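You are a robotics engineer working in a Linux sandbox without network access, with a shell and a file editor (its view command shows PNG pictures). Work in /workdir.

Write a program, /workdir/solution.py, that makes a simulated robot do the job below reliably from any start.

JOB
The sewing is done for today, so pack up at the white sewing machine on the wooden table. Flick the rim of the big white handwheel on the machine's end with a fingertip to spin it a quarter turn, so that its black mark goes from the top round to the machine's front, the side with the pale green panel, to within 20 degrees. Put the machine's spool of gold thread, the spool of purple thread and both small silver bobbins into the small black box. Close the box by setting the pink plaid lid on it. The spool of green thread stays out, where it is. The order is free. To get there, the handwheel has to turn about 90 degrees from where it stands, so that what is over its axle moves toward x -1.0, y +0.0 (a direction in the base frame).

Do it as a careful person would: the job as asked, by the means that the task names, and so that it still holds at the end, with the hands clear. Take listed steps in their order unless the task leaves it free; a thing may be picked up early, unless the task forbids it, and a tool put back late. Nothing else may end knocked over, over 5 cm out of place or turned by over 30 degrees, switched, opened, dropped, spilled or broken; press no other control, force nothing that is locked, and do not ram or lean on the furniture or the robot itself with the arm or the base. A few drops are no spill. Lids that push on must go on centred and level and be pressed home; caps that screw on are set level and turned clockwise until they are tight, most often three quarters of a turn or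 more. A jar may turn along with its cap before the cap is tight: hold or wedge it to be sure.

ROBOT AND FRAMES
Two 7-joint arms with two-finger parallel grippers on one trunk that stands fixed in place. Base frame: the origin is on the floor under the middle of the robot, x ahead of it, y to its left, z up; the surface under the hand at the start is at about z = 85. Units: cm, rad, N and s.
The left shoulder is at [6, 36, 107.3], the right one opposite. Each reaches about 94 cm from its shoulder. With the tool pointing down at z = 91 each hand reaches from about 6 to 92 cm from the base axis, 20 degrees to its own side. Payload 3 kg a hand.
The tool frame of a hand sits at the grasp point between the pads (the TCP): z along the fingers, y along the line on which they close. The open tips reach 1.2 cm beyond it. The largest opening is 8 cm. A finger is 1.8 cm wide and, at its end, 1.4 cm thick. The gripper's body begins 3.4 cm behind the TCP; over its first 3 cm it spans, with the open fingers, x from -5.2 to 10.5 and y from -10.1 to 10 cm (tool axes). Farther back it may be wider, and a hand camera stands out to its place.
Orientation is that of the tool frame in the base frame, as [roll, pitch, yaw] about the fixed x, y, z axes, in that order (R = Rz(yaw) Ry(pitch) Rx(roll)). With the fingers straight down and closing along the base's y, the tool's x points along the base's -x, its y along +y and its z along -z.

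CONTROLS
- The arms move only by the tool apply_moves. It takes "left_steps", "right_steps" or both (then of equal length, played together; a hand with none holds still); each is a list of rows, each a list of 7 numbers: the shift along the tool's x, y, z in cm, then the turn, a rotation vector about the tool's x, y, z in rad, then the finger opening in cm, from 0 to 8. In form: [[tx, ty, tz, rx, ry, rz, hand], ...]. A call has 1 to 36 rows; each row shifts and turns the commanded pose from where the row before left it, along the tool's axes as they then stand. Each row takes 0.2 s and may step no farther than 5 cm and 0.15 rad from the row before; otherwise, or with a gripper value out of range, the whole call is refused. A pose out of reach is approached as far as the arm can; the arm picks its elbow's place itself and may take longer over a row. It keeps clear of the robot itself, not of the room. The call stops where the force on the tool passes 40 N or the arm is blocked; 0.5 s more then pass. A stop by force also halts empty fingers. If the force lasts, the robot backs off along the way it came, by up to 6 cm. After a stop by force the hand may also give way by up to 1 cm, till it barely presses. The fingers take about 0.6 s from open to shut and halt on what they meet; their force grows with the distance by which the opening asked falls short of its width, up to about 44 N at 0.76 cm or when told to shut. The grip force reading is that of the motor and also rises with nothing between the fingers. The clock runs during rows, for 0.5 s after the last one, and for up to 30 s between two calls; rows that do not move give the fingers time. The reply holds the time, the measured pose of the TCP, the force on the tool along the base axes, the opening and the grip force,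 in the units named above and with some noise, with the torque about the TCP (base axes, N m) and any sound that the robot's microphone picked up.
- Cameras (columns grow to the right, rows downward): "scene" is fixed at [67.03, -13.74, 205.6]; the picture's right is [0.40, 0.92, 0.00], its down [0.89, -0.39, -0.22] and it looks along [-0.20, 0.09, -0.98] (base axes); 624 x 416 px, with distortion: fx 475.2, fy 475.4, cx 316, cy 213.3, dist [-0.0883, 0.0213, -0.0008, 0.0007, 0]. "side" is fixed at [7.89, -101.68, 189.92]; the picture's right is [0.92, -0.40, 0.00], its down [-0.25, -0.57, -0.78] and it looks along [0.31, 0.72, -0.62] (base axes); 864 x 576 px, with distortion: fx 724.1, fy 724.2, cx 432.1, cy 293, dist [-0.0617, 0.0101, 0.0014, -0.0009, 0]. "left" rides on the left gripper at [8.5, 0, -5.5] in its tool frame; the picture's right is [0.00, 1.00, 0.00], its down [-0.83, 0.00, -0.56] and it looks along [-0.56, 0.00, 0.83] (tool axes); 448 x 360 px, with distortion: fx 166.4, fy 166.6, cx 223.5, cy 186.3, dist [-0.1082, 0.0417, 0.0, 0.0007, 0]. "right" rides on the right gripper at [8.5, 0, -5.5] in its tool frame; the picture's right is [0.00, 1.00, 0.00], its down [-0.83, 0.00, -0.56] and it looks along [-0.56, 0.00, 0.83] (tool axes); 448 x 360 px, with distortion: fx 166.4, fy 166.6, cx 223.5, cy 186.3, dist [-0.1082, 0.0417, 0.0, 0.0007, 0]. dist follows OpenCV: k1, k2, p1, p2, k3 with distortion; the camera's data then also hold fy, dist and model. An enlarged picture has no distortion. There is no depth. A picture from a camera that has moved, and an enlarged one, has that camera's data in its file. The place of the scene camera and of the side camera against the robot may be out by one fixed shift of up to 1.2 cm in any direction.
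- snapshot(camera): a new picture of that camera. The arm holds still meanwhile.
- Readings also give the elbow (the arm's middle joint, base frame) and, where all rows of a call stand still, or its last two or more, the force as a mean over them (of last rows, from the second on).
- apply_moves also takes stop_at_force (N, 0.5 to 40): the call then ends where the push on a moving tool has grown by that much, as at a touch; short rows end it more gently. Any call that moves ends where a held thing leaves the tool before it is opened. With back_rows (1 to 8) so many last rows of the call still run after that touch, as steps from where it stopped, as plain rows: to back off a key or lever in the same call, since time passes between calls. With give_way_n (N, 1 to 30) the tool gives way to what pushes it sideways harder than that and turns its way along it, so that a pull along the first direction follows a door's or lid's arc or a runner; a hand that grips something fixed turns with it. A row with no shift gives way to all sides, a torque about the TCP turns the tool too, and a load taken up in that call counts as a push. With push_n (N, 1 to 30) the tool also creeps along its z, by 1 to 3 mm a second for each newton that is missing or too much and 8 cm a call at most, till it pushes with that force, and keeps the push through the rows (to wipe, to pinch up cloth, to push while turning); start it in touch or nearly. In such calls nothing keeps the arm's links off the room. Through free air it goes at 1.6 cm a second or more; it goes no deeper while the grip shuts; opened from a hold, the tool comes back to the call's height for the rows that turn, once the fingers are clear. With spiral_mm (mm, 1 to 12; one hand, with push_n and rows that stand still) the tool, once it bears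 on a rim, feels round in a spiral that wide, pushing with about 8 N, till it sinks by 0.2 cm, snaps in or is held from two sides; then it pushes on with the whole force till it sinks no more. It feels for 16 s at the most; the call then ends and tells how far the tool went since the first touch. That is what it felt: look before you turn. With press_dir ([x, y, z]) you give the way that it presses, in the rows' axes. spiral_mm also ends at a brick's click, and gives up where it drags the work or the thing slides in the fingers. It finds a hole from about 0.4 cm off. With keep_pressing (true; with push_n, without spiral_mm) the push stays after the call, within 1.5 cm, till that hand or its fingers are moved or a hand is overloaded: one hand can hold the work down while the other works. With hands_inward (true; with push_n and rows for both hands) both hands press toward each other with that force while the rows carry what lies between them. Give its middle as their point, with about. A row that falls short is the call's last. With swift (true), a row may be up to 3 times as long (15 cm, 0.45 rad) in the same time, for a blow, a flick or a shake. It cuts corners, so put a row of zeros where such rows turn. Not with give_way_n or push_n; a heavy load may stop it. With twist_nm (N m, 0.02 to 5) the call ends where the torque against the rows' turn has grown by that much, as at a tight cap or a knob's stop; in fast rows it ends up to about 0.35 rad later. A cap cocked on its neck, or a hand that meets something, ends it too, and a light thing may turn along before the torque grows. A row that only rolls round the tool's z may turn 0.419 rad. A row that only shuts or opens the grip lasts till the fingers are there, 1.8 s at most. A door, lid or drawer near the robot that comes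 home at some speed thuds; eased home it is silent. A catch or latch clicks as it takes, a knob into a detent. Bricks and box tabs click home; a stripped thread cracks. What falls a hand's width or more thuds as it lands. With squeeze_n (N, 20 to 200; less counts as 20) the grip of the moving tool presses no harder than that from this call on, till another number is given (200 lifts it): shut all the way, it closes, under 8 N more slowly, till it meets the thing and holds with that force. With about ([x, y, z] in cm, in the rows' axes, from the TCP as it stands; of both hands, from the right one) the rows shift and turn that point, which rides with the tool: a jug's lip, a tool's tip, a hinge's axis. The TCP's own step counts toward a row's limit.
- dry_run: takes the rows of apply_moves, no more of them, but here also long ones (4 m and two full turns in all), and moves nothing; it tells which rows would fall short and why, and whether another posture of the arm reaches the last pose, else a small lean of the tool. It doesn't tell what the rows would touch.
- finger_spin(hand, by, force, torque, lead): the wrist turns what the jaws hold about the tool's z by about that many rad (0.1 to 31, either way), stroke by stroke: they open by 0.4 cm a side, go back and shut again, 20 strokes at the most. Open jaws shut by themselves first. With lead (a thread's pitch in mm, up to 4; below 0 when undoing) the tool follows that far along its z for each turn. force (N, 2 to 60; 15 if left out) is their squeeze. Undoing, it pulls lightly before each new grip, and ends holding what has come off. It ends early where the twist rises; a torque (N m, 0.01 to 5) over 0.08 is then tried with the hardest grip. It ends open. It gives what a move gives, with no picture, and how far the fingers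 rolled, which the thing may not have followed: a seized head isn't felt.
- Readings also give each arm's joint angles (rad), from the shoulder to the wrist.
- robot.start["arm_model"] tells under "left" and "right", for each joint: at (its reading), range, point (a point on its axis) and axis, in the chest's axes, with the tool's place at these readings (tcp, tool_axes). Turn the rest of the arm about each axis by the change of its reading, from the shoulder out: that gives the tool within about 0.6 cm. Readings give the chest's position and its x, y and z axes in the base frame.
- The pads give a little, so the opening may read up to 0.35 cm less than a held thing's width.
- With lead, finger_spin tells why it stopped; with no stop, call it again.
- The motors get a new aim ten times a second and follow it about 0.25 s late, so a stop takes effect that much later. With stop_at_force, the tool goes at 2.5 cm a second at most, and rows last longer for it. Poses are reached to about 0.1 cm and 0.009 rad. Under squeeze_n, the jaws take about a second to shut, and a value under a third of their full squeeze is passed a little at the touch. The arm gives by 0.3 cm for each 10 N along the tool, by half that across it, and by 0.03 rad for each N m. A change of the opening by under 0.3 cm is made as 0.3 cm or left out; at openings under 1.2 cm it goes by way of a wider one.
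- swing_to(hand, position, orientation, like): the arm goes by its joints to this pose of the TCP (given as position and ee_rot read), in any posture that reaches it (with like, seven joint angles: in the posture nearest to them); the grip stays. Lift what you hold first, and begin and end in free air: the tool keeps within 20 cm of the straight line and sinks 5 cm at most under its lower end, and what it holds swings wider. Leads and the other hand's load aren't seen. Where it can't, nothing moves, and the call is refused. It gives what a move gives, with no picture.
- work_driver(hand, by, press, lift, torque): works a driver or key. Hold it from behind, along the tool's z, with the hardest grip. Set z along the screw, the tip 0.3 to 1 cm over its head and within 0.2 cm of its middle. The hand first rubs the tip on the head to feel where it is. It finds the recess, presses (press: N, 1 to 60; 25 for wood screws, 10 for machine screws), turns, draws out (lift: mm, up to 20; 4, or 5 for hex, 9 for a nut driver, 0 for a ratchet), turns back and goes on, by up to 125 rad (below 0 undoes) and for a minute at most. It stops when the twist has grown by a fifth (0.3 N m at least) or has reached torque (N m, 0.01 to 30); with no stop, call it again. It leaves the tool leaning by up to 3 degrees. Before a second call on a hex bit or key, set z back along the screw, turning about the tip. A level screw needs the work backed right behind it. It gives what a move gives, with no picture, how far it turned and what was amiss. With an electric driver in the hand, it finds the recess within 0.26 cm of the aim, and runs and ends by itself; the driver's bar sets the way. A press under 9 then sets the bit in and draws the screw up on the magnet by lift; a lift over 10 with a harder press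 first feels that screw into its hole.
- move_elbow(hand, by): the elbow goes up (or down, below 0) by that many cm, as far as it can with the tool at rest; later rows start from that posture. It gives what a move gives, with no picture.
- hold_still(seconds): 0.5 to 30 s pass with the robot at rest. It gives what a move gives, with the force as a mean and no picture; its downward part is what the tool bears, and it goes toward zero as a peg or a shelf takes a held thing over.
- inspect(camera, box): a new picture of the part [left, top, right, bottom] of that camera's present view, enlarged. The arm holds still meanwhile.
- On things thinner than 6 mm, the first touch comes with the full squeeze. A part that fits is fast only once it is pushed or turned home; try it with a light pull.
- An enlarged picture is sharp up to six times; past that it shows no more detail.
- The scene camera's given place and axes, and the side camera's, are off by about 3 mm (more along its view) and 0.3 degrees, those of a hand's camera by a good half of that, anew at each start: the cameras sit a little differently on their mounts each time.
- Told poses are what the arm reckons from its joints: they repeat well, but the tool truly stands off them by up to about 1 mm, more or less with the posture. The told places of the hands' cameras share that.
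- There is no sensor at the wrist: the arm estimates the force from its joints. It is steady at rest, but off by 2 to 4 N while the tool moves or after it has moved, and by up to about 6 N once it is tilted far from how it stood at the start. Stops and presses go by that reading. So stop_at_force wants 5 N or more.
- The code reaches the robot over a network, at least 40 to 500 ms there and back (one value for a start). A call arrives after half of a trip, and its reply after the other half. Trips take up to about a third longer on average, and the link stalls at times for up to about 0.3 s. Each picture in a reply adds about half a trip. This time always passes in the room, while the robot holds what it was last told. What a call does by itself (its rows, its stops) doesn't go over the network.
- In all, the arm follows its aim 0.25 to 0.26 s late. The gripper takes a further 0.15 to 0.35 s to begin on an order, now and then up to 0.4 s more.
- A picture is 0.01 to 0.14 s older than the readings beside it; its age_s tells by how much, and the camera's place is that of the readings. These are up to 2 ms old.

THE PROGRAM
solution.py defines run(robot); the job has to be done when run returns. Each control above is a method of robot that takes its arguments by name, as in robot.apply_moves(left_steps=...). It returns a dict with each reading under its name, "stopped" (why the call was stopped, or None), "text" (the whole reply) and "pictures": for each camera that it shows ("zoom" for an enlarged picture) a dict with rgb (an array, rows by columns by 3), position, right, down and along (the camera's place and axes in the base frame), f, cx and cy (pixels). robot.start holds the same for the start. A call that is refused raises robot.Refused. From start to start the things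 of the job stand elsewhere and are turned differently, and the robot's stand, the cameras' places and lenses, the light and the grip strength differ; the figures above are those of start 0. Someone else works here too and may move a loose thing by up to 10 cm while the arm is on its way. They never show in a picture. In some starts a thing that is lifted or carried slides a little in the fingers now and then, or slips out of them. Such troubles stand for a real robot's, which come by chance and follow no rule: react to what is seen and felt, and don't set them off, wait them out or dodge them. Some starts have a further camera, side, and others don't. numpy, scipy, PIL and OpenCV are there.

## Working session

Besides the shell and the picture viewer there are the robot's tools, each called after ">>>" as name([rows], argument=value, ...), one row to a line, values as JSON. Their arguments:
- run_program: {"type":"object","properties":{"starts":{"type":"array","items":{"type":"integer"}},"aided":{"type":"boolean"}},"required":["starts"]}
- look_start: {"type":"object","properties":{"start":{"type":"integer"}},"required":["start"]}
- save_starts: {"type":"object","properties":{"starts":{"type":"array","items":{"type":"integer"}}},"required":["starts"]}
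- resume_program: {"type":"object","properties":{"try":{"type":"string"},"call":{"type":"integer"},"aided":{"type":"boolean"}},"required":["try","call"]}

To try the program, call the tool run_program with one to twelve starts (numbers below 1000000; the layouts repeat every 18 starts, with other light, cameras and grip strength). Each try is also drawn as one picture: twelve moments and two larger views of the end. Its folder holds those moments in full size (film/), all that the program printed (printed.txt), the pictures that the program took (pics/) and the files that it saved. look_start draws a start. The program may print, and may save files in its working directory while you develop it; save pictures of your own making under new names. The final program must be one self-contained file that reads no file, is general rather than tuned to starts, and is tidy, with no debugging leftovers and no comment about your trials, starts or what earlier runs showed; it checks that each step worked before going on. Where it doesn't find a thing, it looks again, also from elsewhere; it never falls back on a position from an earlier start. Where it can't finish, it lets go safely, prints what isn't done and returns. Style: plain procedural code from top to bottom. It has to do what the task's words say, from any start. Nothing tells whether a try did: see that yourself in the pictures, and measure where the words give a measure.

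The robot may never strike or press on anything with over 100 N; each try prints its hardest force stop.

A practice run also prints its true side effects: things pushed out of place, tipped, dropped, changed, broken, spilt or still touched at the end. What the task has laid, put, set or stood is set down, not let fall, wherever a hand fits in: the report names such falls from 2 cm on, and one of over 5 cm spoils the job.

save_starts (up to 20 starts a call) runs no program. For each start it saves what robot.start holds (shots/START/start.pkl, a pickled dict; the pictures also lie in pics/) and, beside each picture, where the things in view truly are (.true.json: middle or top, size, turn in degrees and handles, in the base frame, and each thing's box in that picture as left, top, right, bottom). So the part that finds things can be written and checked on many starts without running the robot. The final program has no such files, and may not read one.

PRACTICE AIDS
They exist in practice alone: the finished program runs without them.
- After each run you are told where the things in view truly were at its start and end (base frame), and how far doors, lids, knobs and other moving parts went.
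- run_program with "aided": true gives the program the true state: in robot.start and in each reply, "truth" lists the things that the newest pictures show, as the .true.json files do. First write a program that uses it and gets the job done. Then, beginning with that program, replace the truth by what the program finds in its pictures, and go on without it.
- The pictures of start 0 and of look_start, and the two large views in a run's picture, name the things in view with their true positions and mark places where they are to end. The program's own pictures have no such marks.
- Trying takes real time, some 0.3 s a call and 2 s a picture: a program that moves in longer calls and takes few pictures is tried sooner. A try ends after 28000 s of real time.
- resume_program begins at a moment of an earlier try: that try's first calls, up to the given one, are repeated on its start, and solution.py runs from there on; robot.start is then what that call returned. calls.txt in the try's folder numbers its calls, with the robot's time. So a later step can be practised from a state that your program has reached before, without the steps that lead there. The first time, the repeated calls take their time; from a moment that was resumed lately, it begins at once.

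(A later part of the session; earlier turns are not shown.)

>>> run_program(starts=[36,39,43], aided=true)

```text
start 36: the program ran to its end; ended at 727 s after 462 calls; force stops 6, the hardest at 40 N; side effects: none; picture: runs/025_start36/film.png
truly, at the start (base frame, cm): handwheel middle [79.0, 1.9, 109.0], turned to -0.0 degrees (shut 0.0, open 360.0); bobbin middle [65.6, 31.3, 85.6], turned 40.0 degrees; black pin box middle [35.5, -3.4, 87.6], turned 7.0 degrees; bobbin middle [51.9, 14.0, 85.6], turned 64.0 degrees; gold topstitching thread middle [81.5, 10.0, 116.6], turned -90.0 degrees; thread spool middle [49.5, -40.4, 87.1], turned 118.0 degrees; plaid box lid middle [42.1, 10.9, 86.2], turned 122.0 degrees; stitch dial middle [68.5, 11.7, 107.2], turned to -40.0 degrees (shut -40.0, open 40.0)
truly, at the end (base frame, cm): handwheel middle [79.0, 1.9, 109.0], turned to 0.0 degrees (shut 0.0, open 360.0); bobbin middle [39.1, -4.2, 86.0], turned -48.0 degrees; black pin box middle [36.0, -2.8, 87.6], turned 6.0 degrees; bobbin middle [56.7, -7.0, 86.0], turned 90.0 degrees; gold topstitching thread middle [36.3, -1.6, 87.5], turned 172.0 degrees; thread spool middle [35.0, -4.3, 87.5], turned 152.0 degrees; plaid box lid middle [39.7, -11.6, 86.2], turned -177.0 degrees
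truly, parts that move: handwheel turns from 0 (shut) to 360 (open) degrees: -0 at the start, -0 to -0 on the way, 0 at the end; stitch dial turns from -40 (shut) to 40 (open) degrees: -40 at the start, -40 to -40 on the way, -40 at the end; presser foot lever turns from 0 (shut) to 45 (open) degrees: 0 at the start, 0 to 0 on the way, 0 at the end; iron heat dial turns from 0 (shut) to 270 (open) degrees: 0 at the start, 0 to 0 on the way, 0 at the end; sewing machine power key slides from 0 (shut) to 2 (open) mm: -0 at the start, -0 to -0 on the way, -0 at the end
on the tool passed its limit at 40 N (th
   dragged l lid rel [ 0.8 -0.1  2.3] tilt 0 w 0.13 at [ 38.7 -11.1  88.4] t 662.4 stopped in row 5 (left hand): the force on the tool passed i
   seen lid lean [0. 0.] [ 42.5 -11.   85. ] -> [ 37.9 -11.2  85. ] score 0.54 err 0.02 t 666.3 #132
   pressed l lid rel [-0.  -0.   2.4] tilt 0 w 0.0 at [ 37.9 -11.2  88.6] t 674.7 stopped in row 8 (left hand): the force on the tool changed 
   MOVE FAILED left 676.0 [-4.1 -0.  -0. ] [ 42.9 -11.2  88.6   0.    0.    0. ] elbow [25.51, 27.3, 131.99] : the force on the tool passed its limit at 40 N (th
   dragged l lid rel [0.7 0.  2.3] tilt 0 w 0.0 at [ 38.8 -11.2  88.5] t 676.0 stopped in row 4 (left hand): the force on the tool passed i
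   seen lid lean [0. 0.] [ 42.9 -11.2  85. ] -> [ 38.1 -11.2  85. ] score 0.53 err 0.04 t 680.1 #134
   pressed l lid rel [-0.   0.1  2.3] tilt 0 w 0.0 at [ 38.1 -11.2  88.4] t 689.0 stopped in row 8 (left hand): the force on the tool changed 
   MOVE FAILED left 690.7 [-3.3 -0.1 -0. ] [ 43.1 -11.2  88.4   0.    0.    0. ] elbow [25.91, 27.1, 131.6] : the force on the tool passed its limit at 40 N (th
   dragged l lid rel [ 1.  -0.   2.3] tilt 0 w 0.0 at [ 39.8 -11.3  88.4] t 690.7 stopped in row 6 (left hand): the force on the tool passed i
   seen lid lean [0. 0.] [ 43.1 -11.2  85. ] -> [ 38.7 -11.4  85. ] score 0.54 err 0.06 t 694.5 #136
   pressed l lid rel [-0.   0.   2.3] tilt 0 w 0.0 at [ 38.7 -11.3  88.4] t 702.7 stopped in row 8 (left hand): the force on the tool changed 
   MOVE FAILED left 704.8 [-2.5 -0.   0. ] [ 43.7 -11.4  88.4   0.    0.    0. ] elbow [26.2, 27.01, 131.29] : the force on the tool passed its limit at 40 N (th
   dragged l lid rel [ 1.8 -0.1  2.4] tilt 0 w 0.02 at [ 41.3 -11.4  88.5] t 704.8 stopped in row 8 (left hand): the force on the tool passed i
   seen lid lean [0. 0.] [ 43.7 -11.4  85. ] -> [ 39.4 -11.6  85. ] score 0.53 err 0.09 t 709.3 #138
   pressed l lid rel [-0.   0.1  2.4] tilt 0 w 0.0 at [ 39.5 -11.6  88.6] t 718.0 stopped in row 8 (left hand): the force on the tool changed 
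   MOVE FAILED left 719.4 [-3.8  0.  -0.1] [ 44.4 -11.6  88.6   0.    0.    0. ] elbow [25.99, 26.8, 131.38] : the force on the tool passed its limit at 40 N (th
   dragged l lid rel [ 0.9 -0.1  2.4] tilt 0 w 0.0 at [ 40.6 -11.5  88.5] t 719.4 stopped in row 4 (left hand): the force on the tool passed i
Not done: both bobbins into the box; the lid onto the box.
t 726.5 [('s', 0.5, 1.2), ('s', -1.1, -1.3), ('b', 3.0, -1.6)]

start 39: the program ran to its end; ended at 1117 s after 676 calls; force stops 5, the hardest at 40 N; side effects: none; picture: runs/025_start39/film.png
truly, at the start (base frame, cm): handwheel middle [69.0, -3.1, 109.0], turned to -0.0 degrees (shut 0.0, open 360.0); bobbin middle [51.9, 2.5, 85.6], turned 18.0 degrees; black pin box middle [36.0, -6.3, 87.6], turned 115.0 degrees; bobbin middle [45.0, -2.4, 85.6], turned 76.0 degrees; gold topstitching thread middle [71.5, 5.0, 116.6], turned -90.0 degrees; thread spool middle [27.4, -8.1, 87.1], turned -52.0 degrees; plaid box lid middle [24.8, 8.1, 86.2], turned 166.0 degrees; stitch dial middle [58.5, 6.7, 107.2], turned to -40.0 degrees (shut -40.0, open 40.0); presser foot lever middle [62.0, 24.9, 103.2], turned to 0.0 degrees (shut 0.0, open 45.0)
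truly, at the end (base frame, cm): handwheel middle [69.0, -3.1, 109.0], turned to -0.0 degrees (shut 0.0, open 360.0); bobbin middle [35.6, -2.9, 86.0], turned 17.0 degrees; black pin box middle [35.8, -6.0, 87.6], turned 116.0 degrees; bobbin middle [33.4, -3.9, 86.0], turned 149.0 degrees; gold topstitching thread middle [34.3, -6.1, 87.5], turned -19.0 degrees; thread spool middle [37.2, -6.5, 87.5], turned -130.0 degrees; plaid box lid middle [42.8, -12.3, 86.2], turned -159.0 degrees
truly, parts that move: handwheel turns from 0 (shut) to 360 (open) degrees: -0 at the start, -0 to -0 on the way, -0 at the end; stitch dial turns from -40 (shut) to 40 (open) degrees: -40 at the start, -40 to -40 on the way, -40 at the end; presser foot lever turns from 0 (shut) to 45 (open) degrees: 0 at the start, 0 to 0 on the way, 0 at the end; start and stop key slides from 0 (shut) to 2 (open) mm: -0 at the start, -0 to -0 on the way, -0 at the end; sewing machine power key slides from 0 (shut) to 2 (open) mm: -0 at the start, -0 to -0 on the way, -0 at the end; iron heat dial turns from 0 (shut) to 270 (open) degrees: 0 at the start, 0 to 0 on the way, 0 at the end
[ 44.9 -11.5  88.3] t 1026.3 stopped in row 11 (left hand): the force on the tool passed 
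   seen lid lean [0. 0.] [ 44.9 -11.6  85. ] -> [ 42.3 -13.1  85. ] score 0.37 err 0.09 t 1030.9 #158
   pressed l lid rel [0.1 0.1 2.4] tilt 0 w 0.0 at [ 42.3 -13.1  88.6] t 1040.7 stopped in row 8 (left hand): the force on the tool changed 
   dragged l lid rel [2.2 1.1 2.3] tilt 0 w 0.0 at [ 44.8 -11.6  88.3] t 1042.7 
   seen lid lean [0. 0.] [ 44.9 -11.6  85. ] -> [ 42.5 -12.4  85. ] score 0.40 err 0.04 t 1047.0 #159
   pressed l lid rel [0.  0.  2.3] tilt 0 w 0.0 at [ 42.6 -12.4  88.4] t 1059.0 stopped in row 8 (left hand): the force on the tool changed 
   MOVE FAILED left 1060.5 [-1.9 -0.   0.1] [ 45.5 -12.4  88.4   0.8   0.    0. ] elbow [20.89, 21.1, 132.22] : the force on the tool passed its limit at 40 N (th
   dragged l lid rel [0.8 0.8 2.3] tilt 0 w 0.0 at [ 43.7 -12.4  88.4] t 1060.5 stopped in row 4 (left hand): the force on the tool passed i
   seen lid lean [0. 0.] [ 45.5 -12.4  85. ] -> [ 42.5 -12.4  85. ] score 0.40 err 0.05 t 1064.8 #160
   pressed l lid rel [-0.   0.1  2.4] tilt 0 w 0.0 at [ 42.5 -12.5  88.6] t 1074.1 stopped in row 8 (left hand): the force on the tool changed 
   dragged l lid rel [2.  2.1 2.3] tilt 0 w 0.0 at [ 45.6 -12.4  88.3] t 1076.3 
   seen lid lean [0. 0.] [ 45.5 -12.4  85. ] -> [ 42.8 -12.2  85. ] score 0.41 err 0.06 t 1080.8 #161
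   pressed l lid rel [0.  0.1 2.4] tilt 0 w 0.06 at [ 42.8 -12.2  88.6] t 1092.2 stopped in row 8 (left hand): the force on the tool changed 
   MOVE FAILED left 1094.1 [-1.   0.  -0.1] [ 45.8 -12.2  88.6   0.8   0.    0. ] elbow [21.3, 21.1, 132.02] : the force on the tool passed its limit at 40 N (th
   dragged l lid rel [1.4 1.4 2.3] tilt 0 w 0.08 at [ 44.7 -12.2  88.4] t 1094.1 stopped in row 6 (left hand): the force on the tool passed i
   seen lid lean [0. 0.] [ 45.8 -12.2  85. ] -> [ 42.8 -12.2  85. ] score 0.40 err 0.12 t 1098.5 #162
   pressed l lid rel [0.1 0.  2.5] tilt 0 w 0.0 at [ 42.8 -12.2  88.6] t 1108.1 stopped in row 8 (left hand): the force on the tool changed 
   MOVE FAILED left 1109.7 [-1.9  0.1  0. ] [ 45.8 -12.2  88.6   0.    0.    0. ] elbow [21.61, 21.79, 132.21] : the force on the tool passed its limit at 40 N (th
   dragged l lid rel [ 1.1 -0.1  2.5] tilt 0 w 0.0 at [ 43.9 -12.2  88.6] t 1109.7 stopped in row 4 (left hand): the force on the tool passed i
Not done: the lid onto the box.
t 1116.8 [('s', 0.6, 1.4), ('s', -1.1, -1.1), ('b', 3.0, -1.2), ('b', 3.1, 1.2)]

start 43: the program ran to its end; ended at 1292 s after 765 calls; force stops 0; side effects: none; picture: runs/025_start43/film.png
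truly, at the start (base frame, cm): handwheel middle [84.0, 6.9, 109.0], turned to -0.0 degrees (shut 0.0, open 360.0); bobbin middle [54.8, 13.3, 85.6], turned -163.0 degrees; black pin box middle [40.0, -5.6, 87.6], turned -20.0 degrees; bobbin middle [69.5, 34.0, 85.6], turned -39.0 degrees; gold topstitching thread middle [86.5, 15.0, 116.6], turned -90.0 degrees; thread spool middle [52.0, -34.1, 87.1], turned -67.0 degrees; plaid box lid middle [38.8, 11.7, 86.2], turned -116.0 degrees; stitch dial middle [73.5, 16.7, 107.2], turned to -40.0 degrees (shut -40.0, open 40.0)
truly, at the end (base frame, cm): handwheel middle [84.0, 6.9, 109.0], turned to 0.0 degrees (shut 0.0, open 360.0); bobbin middle [36.8, -5.6, 86.0], turned 60.0 degrees; black pin box middle [40.1, -5.4, 87.6], turned -20.0 degrees; bobbin middle [37.7, -3.2, 86.0], turned -155.0 degrees; gold topstitching thread middle [39.0, -6.4, 87.5], turned -9.0 degrees; thread spool middle [41.3, -4.7, 87.5], turned -119.0 degrees; plaid box lid middle [40.1, -5.3, 89.6], turned -20.0 degrees
truly, parts that move: handwheel turns from 0 (shut) to 360 (open) degrees: -0 at the start, -0 to -0 on the way, 0 at the end; stitch dial turns from -40 (shut) to 40 (open) degrees: -40 at the start, -40 to -40 on the way, -40 at the end; presser foot lever turns from 0 (shut) to 45 (open) degrees: 0 at the start, 0 to 0 on the way, 0 at the end; iron heat dial turns from 0 (shut) to 270 (open) degrees: 0 at the start, 0 to 0 on the way, 0 at the end; sewing machine power key slides from 0 (shut) to 2 (open) mm: -0 at the start, -0 to -0 on the way, -0 at the end
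10 t 1025.1 #171
   MOVE FAILED right 1088.0 [ 1.8 19.5  0. ] [ 36.6 -12.  101.    2.6   0.    0. ] elbow [11.9, -28.01, 138.39] ): the held thing left the tool; the commanded pose 
   TRAVEL FAILED right [ 36.6 -12.  101.    2.6   0.    0. ] False
   INJECT lid near [ 36.6 -12.   89.6] now ([36.6, -11.9, 86.2], 0) #182
   held lid rel [ 1.37 -0.11 -0.59] tilt 0.17 score 0.04 err 18.43 t 1110.1 #184
   held lid rel [ 1.61 -0.11 -0.63] tilt 0.26 score 0.04 err 18.60 t 1114.3 #186
   held lid rel [ 0.24 -0.13 -0.52] tilt 0.24 score 0.04 err 18.71 t 1117.8 #187
   held lid rel [ 0.26 -0.13 -0.55] tilt 0.25 score 0.04 err 18.72 t 1120.2 #188
   held lid rel [ 0.35 -0.13 -0.53] tilt 0.21 score 0.04 err 18.70 t 1122.8 #189
   held lid rel [ 0.12 -0.16 -0.4 ] tilt 0.22 score 0.04 err 18.66 t 1122.8 #190
   SEARCH t 1143.2 #199 box(41,-5|0.54) lid(37,-12|0.59) green(50,-25|0.66)
   pressed l lid rel [0.3 0.  2.3] tilt 0 w 0.0 at [ 36.9 -11.9  88.6] t 1169.6 stopped in row 8 (left hand): the force on the tool changed 
   dragged l lid rel [-0.   2.1  2.2] tilt 0 w 0.0 at [ 36.8 -14.9  88.2] t 1171.7 
   seen lid lean [0. 0.] [ 36.8 -14.9  85. ] -> [ 36.7 -12.8  85. ] score 0.62 err 0.05 t 1176.1 #199
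   pressed l lid rel [-0.1  0.   2.4] tilt 0 w 0.0 at [ 36.7 -12.8  88.6] t 1187.0 stopped in row 8 (left hand): the force on the tool changed 
   dragged l lid rel [2.  0.8 2.3] tilt 0 w 0.0 at [ 38.2 -15.4  88.3] t 1189.1 
   seen lid lean [0. 0.] [ 38.2 -15.4  85. ] -> [ 37.3 -13.5  85. ] score 0.59 err 0.08 t 1193.7 #200
   pressed l lid rel [ 0.1 -0.1  2.4] tilt 0 w 0.0 at [ 37.4 -13.5  88.5] t 1204.8 stopped in row 8 (left hand): the force on the tool changed 
   dragged l lid rel [ 2.3 -0.6  2.2] tilt 0 w 0.0 at [ 41.6 -16.   88.2] t 1207.5 
   seen lid lean [0. 0.] [ 41.7 -16.   85. ] -> [ 39.6 -14.8  85. ] score 0.51 err 0.04 t 1218.8 #201
   pressed l lid rel [ 0.1 -0.1  2.4] tilt 0 w 0.0 at [ 39.7 -14.7  88.6] t 1232.7 stopped in row 8 (left hand): the force on the tool changed 
   dragged l lid rel [ 2.6 -0.2  2.3] tilt 0 w 0.0 at [ 44.6 -14.8  88.4] t 1235.3 
   seen lid lean [0. 0.] [ 44.6 -14.8  85. ] -> [ 42.  -14.9  85. ] score 0.49 err 0.04 t 1246.1 #202
   MOVE FAILED right 1277.8 [ 0.1  0.  -0. ] [40.4 -5.2 92.6 -0.4 -0.1 -0.1] elbow [13.38, -30.3, 138.58] ): the held thing left the tool; the commanded pose 
   lid on: z 0.02 tilt 0.015 score 0.67 [-0.3 -0.1]
All done.
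t 1292.0 [('s', -0.9, -1.0), ('s', 0.6, 1.3), ('b', 3.0, -1.2), ('b', 3.0, 1.4)]
```

```bash
cd /workdir && for s in 36 39 43; do echo == $s; grep -v "held lid rel\|elbow [0-9]" runs/025_start$s/printed.txt | cut -c1-190 | head -42; done
```

```text
== 36
   calib left [ 8.48  0.18 -5.61] 0.62
   calib right [ 8.5   0.21 -5.47] 0.64
   SEARCH t 17.3 #12 gold(82,10|0.31) box(36,-4|0.54) lid(42,11|0.48) purple(50,-41|0.69) green(45,-30|0.68) bobbin(66,31|0.52) bobbin(52,14|0.49)
   INJECT bobbin edge [57.8 -7.  89.4] now ([56.7, -7.0, 86.0], 90) #14
   gripped yaw 0.0 slant 0.42 l bobbin rel [-0.  -0.1  1.1] tilt 1 w 1.96 at [65.1 31.4 86.6] t 95.8 
   set aside l bobbin rel [-0.   0.   1.1] tilt 1 w 1.96 at [53.7 21.  86.6] t 104.5 
   SEARCH t 153.7 #33 gold(82,10|0.31) box(36,-4|0.56) lid(42,11|0.50) purple(50,-40|0.69) green(45,-30|0.66)
   SEARCH t 176.1 #41 gold(82,10|0.31) box(36,-4|0.55) lid(42,11|0.44) purple(50,-41|0.66) green(45,-30|0.66)
   SEARCH t 201.7 #49 gold(82,10|0.31) box(36,-4|0.56) lid(42,11|0.50) green(45,-30|0.68) purple(50,-41|0.68)
   MOVE FAILED right 259.5 [-0.  0.  0.] [ 49.5 -40.3  93.1   0.    0.    0. ] elbow [11.0, -38.5, 139.52] ): the held thing left the tool; the commanded pose 
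   lifted r spool rel [-0.1 -0.2 11.9] tilt 0 w 0.0 at [ 49.5 -40.3  99. ] t 260.6 
   take failed r spool rel [-0.1 -0.2 11.9] tilt 0 w 0.0 at [ 49.5 -40.3  99. ] t 260.6 
   seen spool lean [0. 0.] [ 81.7   9.9 114.5] -> [ 81.6  10.  114.5] score 0.26 err 0.10 t 285.7 #55
   gripped yaw -3.1 slant -0.55 l spool rel [-0.9  0.   1.2] tilt 0 w 2.56 at [ 81.6  10.  118.1] t 300.1 
   INJECT spool table [48.  -5.  92.1] now ([49.1, -5.3, 87.1], 0) #57
   SEARCH t 339.8 #66 box(36,-4|0.56) lid(42,11|0.49) purple(50,-41|0.68) gold(49,-5|0.66) green(45,-30|0.66)
   SEARCH t 449.6 #88 box(36,-3|0.56) lid(42,11|0.42) green(45,-30|0.65)
   SEARCH t 474.4 #96 box(36,-3|0.55) lid(42,11|0.48) green(45,-30|0.67)
   SEARCH t 500.4 #104 box(36,-3|0.56) lid(42,11|0.48) green(45,-30|0.65)
   MOVE FAILED left 537.5 [-0.  0. -0.] [42.1 11.  91.3 -1.   0.   0. ] elbow [10.7, 30.82, 139.19] : the held thing left the tool; the commanded pose i
   lifted l lid rel [-0.1 -0.  12.8] tilt 0 w 6.67 at [42.1 10.9 99. ] t 538.6 
   take failed l lid rel [-0.1 -0.  12.8] tilt 0 w 6.67 at [42.1 10.9 99. ] t 539.7 
   SEARCH t 553.4 #116 box(36,-3|0.55) lid(42,11|0.45) green(45,-30|0.65)
   INJECT lid near [ 36.2 -10.5  89.6] now ([36.4, -10.6, 86.2], 0) #119
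   wall score 0.23 box err 0.08 t 621.9 #124
   set aside l lid rel [5.4 1.7 2.4] tilt 0 w 0.0 at [ 40.  -14.9  88.5] t 631.2 stopped in row 5 (left hand): the force on the tool changed 
   seen lid lean [0. 0.] [ 40. -15.  85.] -> [ 36.5 -10.3  85. ] score 0.54 err 0.08 t 636.1 #128
   pressed l lid rel [0.1 0.  2.4] tilt 0 w 0.0 at [ 36.5 -10.4  88.6] t 644.7 stopped in row 8 (left hand): the force on the tool changed 
   MOVE FAILED left 646.6 [-2.3  1.3 -0.2] [ 40.9 -12.8  88.6  -0.8   0.    0. ] elbow [28.0, 28.79, 130.29] : the force on the tool passed its limit at 40 N (th
   dragged l lid rel [ 1.1 -0.4  2.3] tilt 0 w 0.0 at [ 38.6 -11.5  88.4] t 646.6 stopped in row 6 (left hand): the force on the tool passed i
   seen lid lean [0. 0.] [ 40.9 -12.8  85. ] -> [ 37.5 -11.   85. ] score 0.54 err 0.05 t 652.1 #130
   pressed l lid rel [-0.   0.   2.3] tilt 0 w 0.0 at [ 37.5 -11.   88.4] t 660.9 stopped in row 8 (left hand): the force on the tool changed 
   MOVE FAILED left 662.4 [-3.8 -0.  -0. ] [ 42.5 -11.   88.4   0.    0.    0. ] elbow [25.69, 27.51, 131.9] : the force on the tool passed its limit at 40 N (th
   dragged l lid rel [ 0.8 -0.1  2.3] tilt 0 w 0.13 at [ 38.7 -11.1  88.4] t 662.4 stopped in row 5 (left hand): the force on the tool passed i
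   seen lid lean [0. 0.] [ 42.5 -11.   85. ] -> [ 37.9 -11.2  85. ] score 0.54 err 0.02 t 666.3 #132
   pressed l lid rel [-0.  -0.   2.4] tilt 0 w 0.0 at [ 37.9 -11.2  88.6] t 674.7 stopped in row 8 (left hand): the force on the tool changed 
   MOVE FAILED left 676.0 [-4.1 -0.  -0. ] [ 42.9 -11.2  88.6   0.    0.    0. ] elbow [25.51, 27.3, 131.99] : the force on the tool passed its limit at 40 N (th
   dragged l lid rel [0.7 0.  2.3] tilt 0 w 0.0 at [ 38.8 -11.2  88.5] t 676.0 stopped in row 4 (left hand): the force on the tool passed i
   seen lid lean [0. 0.] [ 42.9 -11.2  85. ] -> [ 38.1 -11.2  85. ] score 0.53 err 0.04 t 680.1 #134
   pressed l lid rel [-0.   0.1  2.3] tilt 0 w 0.0 at [ 38.1 -11.2  88.4] t 689.0 stopped in row 8 (left hand): the force on the tool changed 
   MOVE FAILED left 690.7 [-3.3 -0.1 -0. ] [ 43.1 -11.2  88.4   0.    0.    0. ] elbow [25.91, 27.1, 131.6] : the force on the tool passed its limit at 40 N (th
   dragged l lid rel [ 1.  -0.   2.3] tilt 0 w 0.0 at [ 39.8 -11.3  88.4] t 690.7 stopped in row 6 (left hand): the force on the tool passed i
== 39
   calib left [ 8.75  0.23 -5.64] 0.66
   calib right [ 8.65  0.03 -5.62] 0.66
   SEARCH t 19.2 #12 gold(71,5|0.37) box(36,-6|0.55) lid(25,8|0.49) green(35,-35|0.64) purple(27,-8|0.63) bobbin(52,2|0.59) bobbin(45,-2|0.50)
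   INJECT bobbin edge [47.  -9.8 89.4] now ([44.5, -9.8, 85.6], 180) #14
   held bobbin rel [-0.09  0.01 -0.02] tilt 0.01 score 0.44 err 0.16 t 115.0 #19
   SEARCH t 145.9 #31 gold(71,5|0.37) box(36,-7|0.57) lid(25,8|0.47) green(35,-35|0.62) purple(27,-8|0.62) bobbin(44,-10|0.51)
   wall score 0.32 box err 0.08 t 215.4 #39
   INJECT spool table [36.5  6.5 92.1] now ([36.7, 5.9, 86.3], 90) #43
   gripped yaw -0.8 slant 0.30 l spool rel [ 0.4 -0.   1.6] tilt 0 w 2.49 at [ 71.5   5.1 118.3] t 299.5 
   set aside l spool rel [0.5 0.  1.6] tilt 0 w 2.49 at [44.2  6.  88.8] t 309.9 
   SEARCH t 366.6 #63 box(36,-6|0.60) lid(25,8|0.54) green(35,-35|0.63) purple(37,6|0.00)
   seen purple lean [-0.65  1.43] [36.8  5.6 85. ] -> [35.9  7.8 86.3] score 0.60 err 0.05 t 392.7 #63
   seen purple lean [ 0.65 -1.43] [35.9  7.8 86.3] -> [37.6  4.1 86.3] score 0.56 err 0.15 t 410.0 #64
   seen purple lean [ 0.67 -1.42] [37.6  4.1 86.3] -> [37.6  4.2 86.3] score 0.50 err 0.18 t 415.0 #65
   gripped yaw 2.0 slant 1.37 r spool rel [1.  0.1 0.4] tilt 90 w 2.46 at [36.3  6.9 86.5] t 422.4 
   set aside r spool rel [ 1.  -0.   0.4] tilt 130 w 2.46 at [36.   9.4 88.1] t 432.2 stopped in row 6 (right hand): the force on the tool changed
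   seen purple lean [-0.79  1.36] [36.2  9.  85. ] -> [33.9 11.5 86.3] score 0.52 err 0.17 t 438.4 #66
   seen purple lean [-0.79  1.36] [33.9 11.5 86.3] -> [33.9 11.5 86.3] score 0.50 err 0.17 t 444.5 #67
   GONE spool [33.9 11.5 86.3] 449.4
   SEARCH t 469.3 #78 box(36,-7|0.56) lid(25,8|0.51) green(35,-35|0.65) purple(35,9|0.00)
   seen purple lean [-0.78  1.36] [35.   9.3 85. ] -> [33.9 11.4 86.3] score 0.60 err 0.05 t 493.8 #78
   pressed r spool rel [ 0.  -0.1  2.6] tilt 90 w 0.0 at [35.   9.6 88.8] t 513.0 stopped in row 8 (right hand): the force on the tool changed
   MOVE FAILED right 514.9 [-0.7  0.1  0. ] [38.   9.5 88.8  0.   0.   0. ] elbow [24.29, -28.31, 133.19] ): the force on the tool passed its limit at 40 N (t
   dragged r spool rel [ 1.3 -0.4  2.5] tilt 90 w 0.0 at [37.3  9.6 88.8] t 514.9 stopped in row 6 (right hand): the force on the tool passed 
   seen purple lean [ 0.8  -1.35] [36.9 11.4 86.3] -> [37.   7.4 86.3] score 0.54 err 0.12 t 521.4 #79
   seen purple lean [ 0.8  -1.35] [37.   7.4 86.3] -> [37.1  7.6 86.3] score 0.57 err 0.20 t 533.4 #80
   seen purple lean [ 0.81 -1.35] [37.1  7.6 86.3] -> [37.1  7.6 86.3] score 0.56 err 0.21 t 539.8 #81
   GONE spool [37.1  7.6 86.3] 544.7
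   SEARCH t 565.6 #92 box(36,-7|0.58) lid(25,8|0.47) green(35,-35|0.63) purple(36,9|0.00)
   seen purple lean [-0.8   1.35] [36.  9. 85.] -> [34.9 11.1 86.3] score 0.60 err 0.09 t 581.5 #92
   seen purple lean [-0.8   1.35] [34.9 11.1 86.3] -> [35.  11.  86.3] score 0.61 err 0.04 t 600.2 #93
   seen purple lean [-0.8   1.35] [35.  11.  86.3] -> [34.9 11.  86.3] score 0.57 err 0.00 t 604.9 #94
   gripped yaw -1.0 slant 1.22 l spool rel [ 0.9 -0.1  0.7] tilt 90 w 2.46 at [36.5  8.3 86.6] t 612.0 
   INJECT spool edge [ 46.9 -16.5  92.1] now ([41.2, -10.6, 86.3], 90) #95
   SEARCH t 656.0 #104 box(36,-6|0.54) lid(25,8|0.55) green(35,-35|0.62) purple(42,-11|0.00)
   GONE spool [ 41.7 -10.8  85. ] 676.9
   SEARCH t 693.0 #114 box(36,-6|0.49) lid(25,8|0.50) green(35,-35|0.65) purple(41,-11|0.00)
   GONE spool [ 41.4 -10.8  85. ] 712.8
   SEARCH t 729.3 #124 box(36,-6|0.54) lid(25,8|0.47) green(35,-35|0.61) purple(41,-11|0.00)
   seen purple lean [1.27 0.93] [ 41.1 -11.   85. ] -> [43.  -9.3 86.3] score 0.43 err 0.09 t 745.4 #124
   pressed l spool rel [-0.1 -0.2  2.6] tilt 90 w 0.0 at [ 41.3 -10.6  88.8] t 767.7 stopped in row 8 (left hand): the force on the tool changed 
   dragged l spool rel [0.2 2.3 2.5] tilt 90 w 0.03 at [ 38.7 -14.8  88.8] t 770.5 
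== 43
   calib left [ 8.64  0.06 -5.87] 0.63
   calib right [ 8.55  0.01 -5.63] 0.66
   SEARCH t 17.7 #12 gold(86,15|0.38) box(40,-6|0.62) lid(39,12|0.52) purple(52,-34|0.69) green(50,-25|0.68) bobbin(55,13|0.59) bobbin(69,34|0.59)
   INJECT bobbin edge [62.  -9.1 89.4] now ([57.1, -9.0, 85.6], 180) #14
   gripped yaw 0.0 slant 0.42 l bobbin rel [-0.  -0.   1.2] tilt 0 w 1.92 at [69.  34.  86.6] t 101.6 
   set aside l bobbin rel [-0.   0.   1.2] tilt 1 w 1.92 at [58.3  9.  86.7] t 111.3 
   SEARCH t 162.6 #34 gold(86,15|0.38) box(40,-6|0.53) lid(39,12|0.56) purple(52,-34|0.69) green(50,-25|0.69) bobbin(57,-9|0.54)
   INJECT bobbin board [68.  -8.9 91. ] now ([68.2, -9.0, 87.3], 177) #36
   SEARCH t 232.9 #46 gold(86,15|0.38) box(40,-6|0.60) lid(39,12|0.51) purple(52,-34|0.67) green(50,-25|0.67) bobbin(70,-9|0.54 ERR 2.0)
   seen bobbin lean [0. 0.] [70.2 -8.9 85. ] -> [68.  -9.  87.3] score 0.57 err 0.67 t 250.8 #46
   seen bobbin lean [0. 0.] [68.  -9.  87.3] -> [68.1 -9.  87.1] score 0.56 err 0.44 t 254.9 #47
   INJECT spool table [56.5 -4.1 92.1] now ([56.1, -3.9, 86.3], 90) #59
   seen spool lean [0. 0.] [ 86.2  14.8 114.5] -> [ 86.5  15.  114.5] score 0.33 err 0.06 t 391.1 #62
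   seen spool lean [0. 0.] [ 86.5  15.  114.5] -> [ 86.6  15.  114.5] score 0.33 err 0.08 t 397.1 #63
   gripped yaw -3.1 slant -0.70 l spool rel [-1. -0.  1.] tilt 1 w 2.59 at [ 86.6  15.1 118. ] t 406.3 
   set aside l spool rel [-0.8 -0.   1.1] tilt 13 w 2.57 at [59.1  6.  88.6] t 415.5 stopped in row 5 (left hand): the force on the tool changed 
   SEARCH t 464.5 #79 box(40,-6|0.62) lid(39,12|0.53) green(50,-25|0.69) purple(56,-4|0.00)
   seen purple lean [-1.5   0.47] [56.4 -4.2 85. ] -> [54.1 -3.2 86.3] score 0.59 err 0.05 t 487.0 #79
   seen purple lean [ 1.5  -0.46] [54.1 -3.2 86.3] -> [58.1 -4.5 86.3] score 0.60 err 0.02 t 493.2 #80
   seen purple lean [-1.5   0.46] [58.1 -4.5 86.3] -> [54.1 -3.3 86.3] score 0.62 err 0.04 t 497.7 #81
   gripped yaw -0.3 slant 1.02 r spool rel [ 1. -0.  1.] tilt 90 w 2.47 at [57.4 -4.3 86.6] t 504.8 
   set aside r spool rel [1.  0.  1.1] tilt 30 w 2.47 at [59.3 -3.1 88.8] t 514.7 stopped in row 6 (right hand): the force on the tool changed
   seen purple lean [0. 0.] [59. -3. 85.] -> [57.1 -2.4 85. ] score 0.64 err 0.02 t 520.4 #82
   INJECT spool edge [62.  -3.5 92.1] now ([41.2, 1.5, 86.3], 90) #85
   SEARCH t 584.5 #95 box(40,-6|0.51) lid(39,12|0.55) green(50,-25|0.68) purple(41,1|0.00)
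   GONE spool [41.   0.9 85. ] 605.4
   TRAVEL FAILED left [ 34.  12. 126.   0.   0.   0.] True
   SWING left [41.   0.9 99.   1.   0.  -0. ] True
   SEARCH t 626.8 #105 box(40,-6|0.54) lid(39,12|0.51) green(50,-25|0.65) purple(41,1|0.00)
   GONE spool [41.1  1.2 85. ] 647.2
   SEARCH t 661.3 #115 box(40,-6|0.58) lid(39,12|0.51) green(50,-25|0.67) purple(41,1|0.00)
   seen purple lean [-0.27 -1.55] [41.   1.1 85. ] -> [40.9 -0.5 86.3] score 0.57 err 0.08 t 677.8 #115
   pressed l spool rel [-0.  -0.   2.5] tilt 90 w 0.02 at [41.3  1.5 88.7] t 693.0 stopped in row 8 (left hand): the force on the tool changed 
   dragged l spool rel [3.3 0.2 1.8] tilt 90 w 0.02 at [46.2  1.5 88.2] t 695.9 
   GONE spool [45.9 -0.5 86.3] 702.3
   SEARCH t 715.5 #126 box(40,-6|0.51) lid(39,12|0.53) green(50,-25|0.67) purple(43,1|0.00)
   seen purple lean [-0.25 -1.55] [42.8  1.1 85. ] -> [42.7 -0.5 86.3] score 0.58 err 0.10 t 734.7 #126
   seen spool lean [-0.12 -0.83] [42.7 -0.5 86.3] -> [42.8 -0.2 86. ] score 0.43 err 1.12 t 744.0 #127
   seen purple lean [0.25 1.55] [42.8 -0.2 86. ] -> [43.4  3.6 86.3] score 0.55 err 0.17 t 755.2 #128
   GONE spool [43.4  3.6 86.3] 766.2
   SEARCH t 782.9 #139 box(40,-6|0.56) lid(39,12|0.50) green(50,-25|0.65) purple(43,1|0.00)
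   seen purple lean [-0.24 -1.55] [42.9  1.4 85. ] -> [42.8 -0.4 86.3] score 0.60 err 0.11 t 800.8 #139
```

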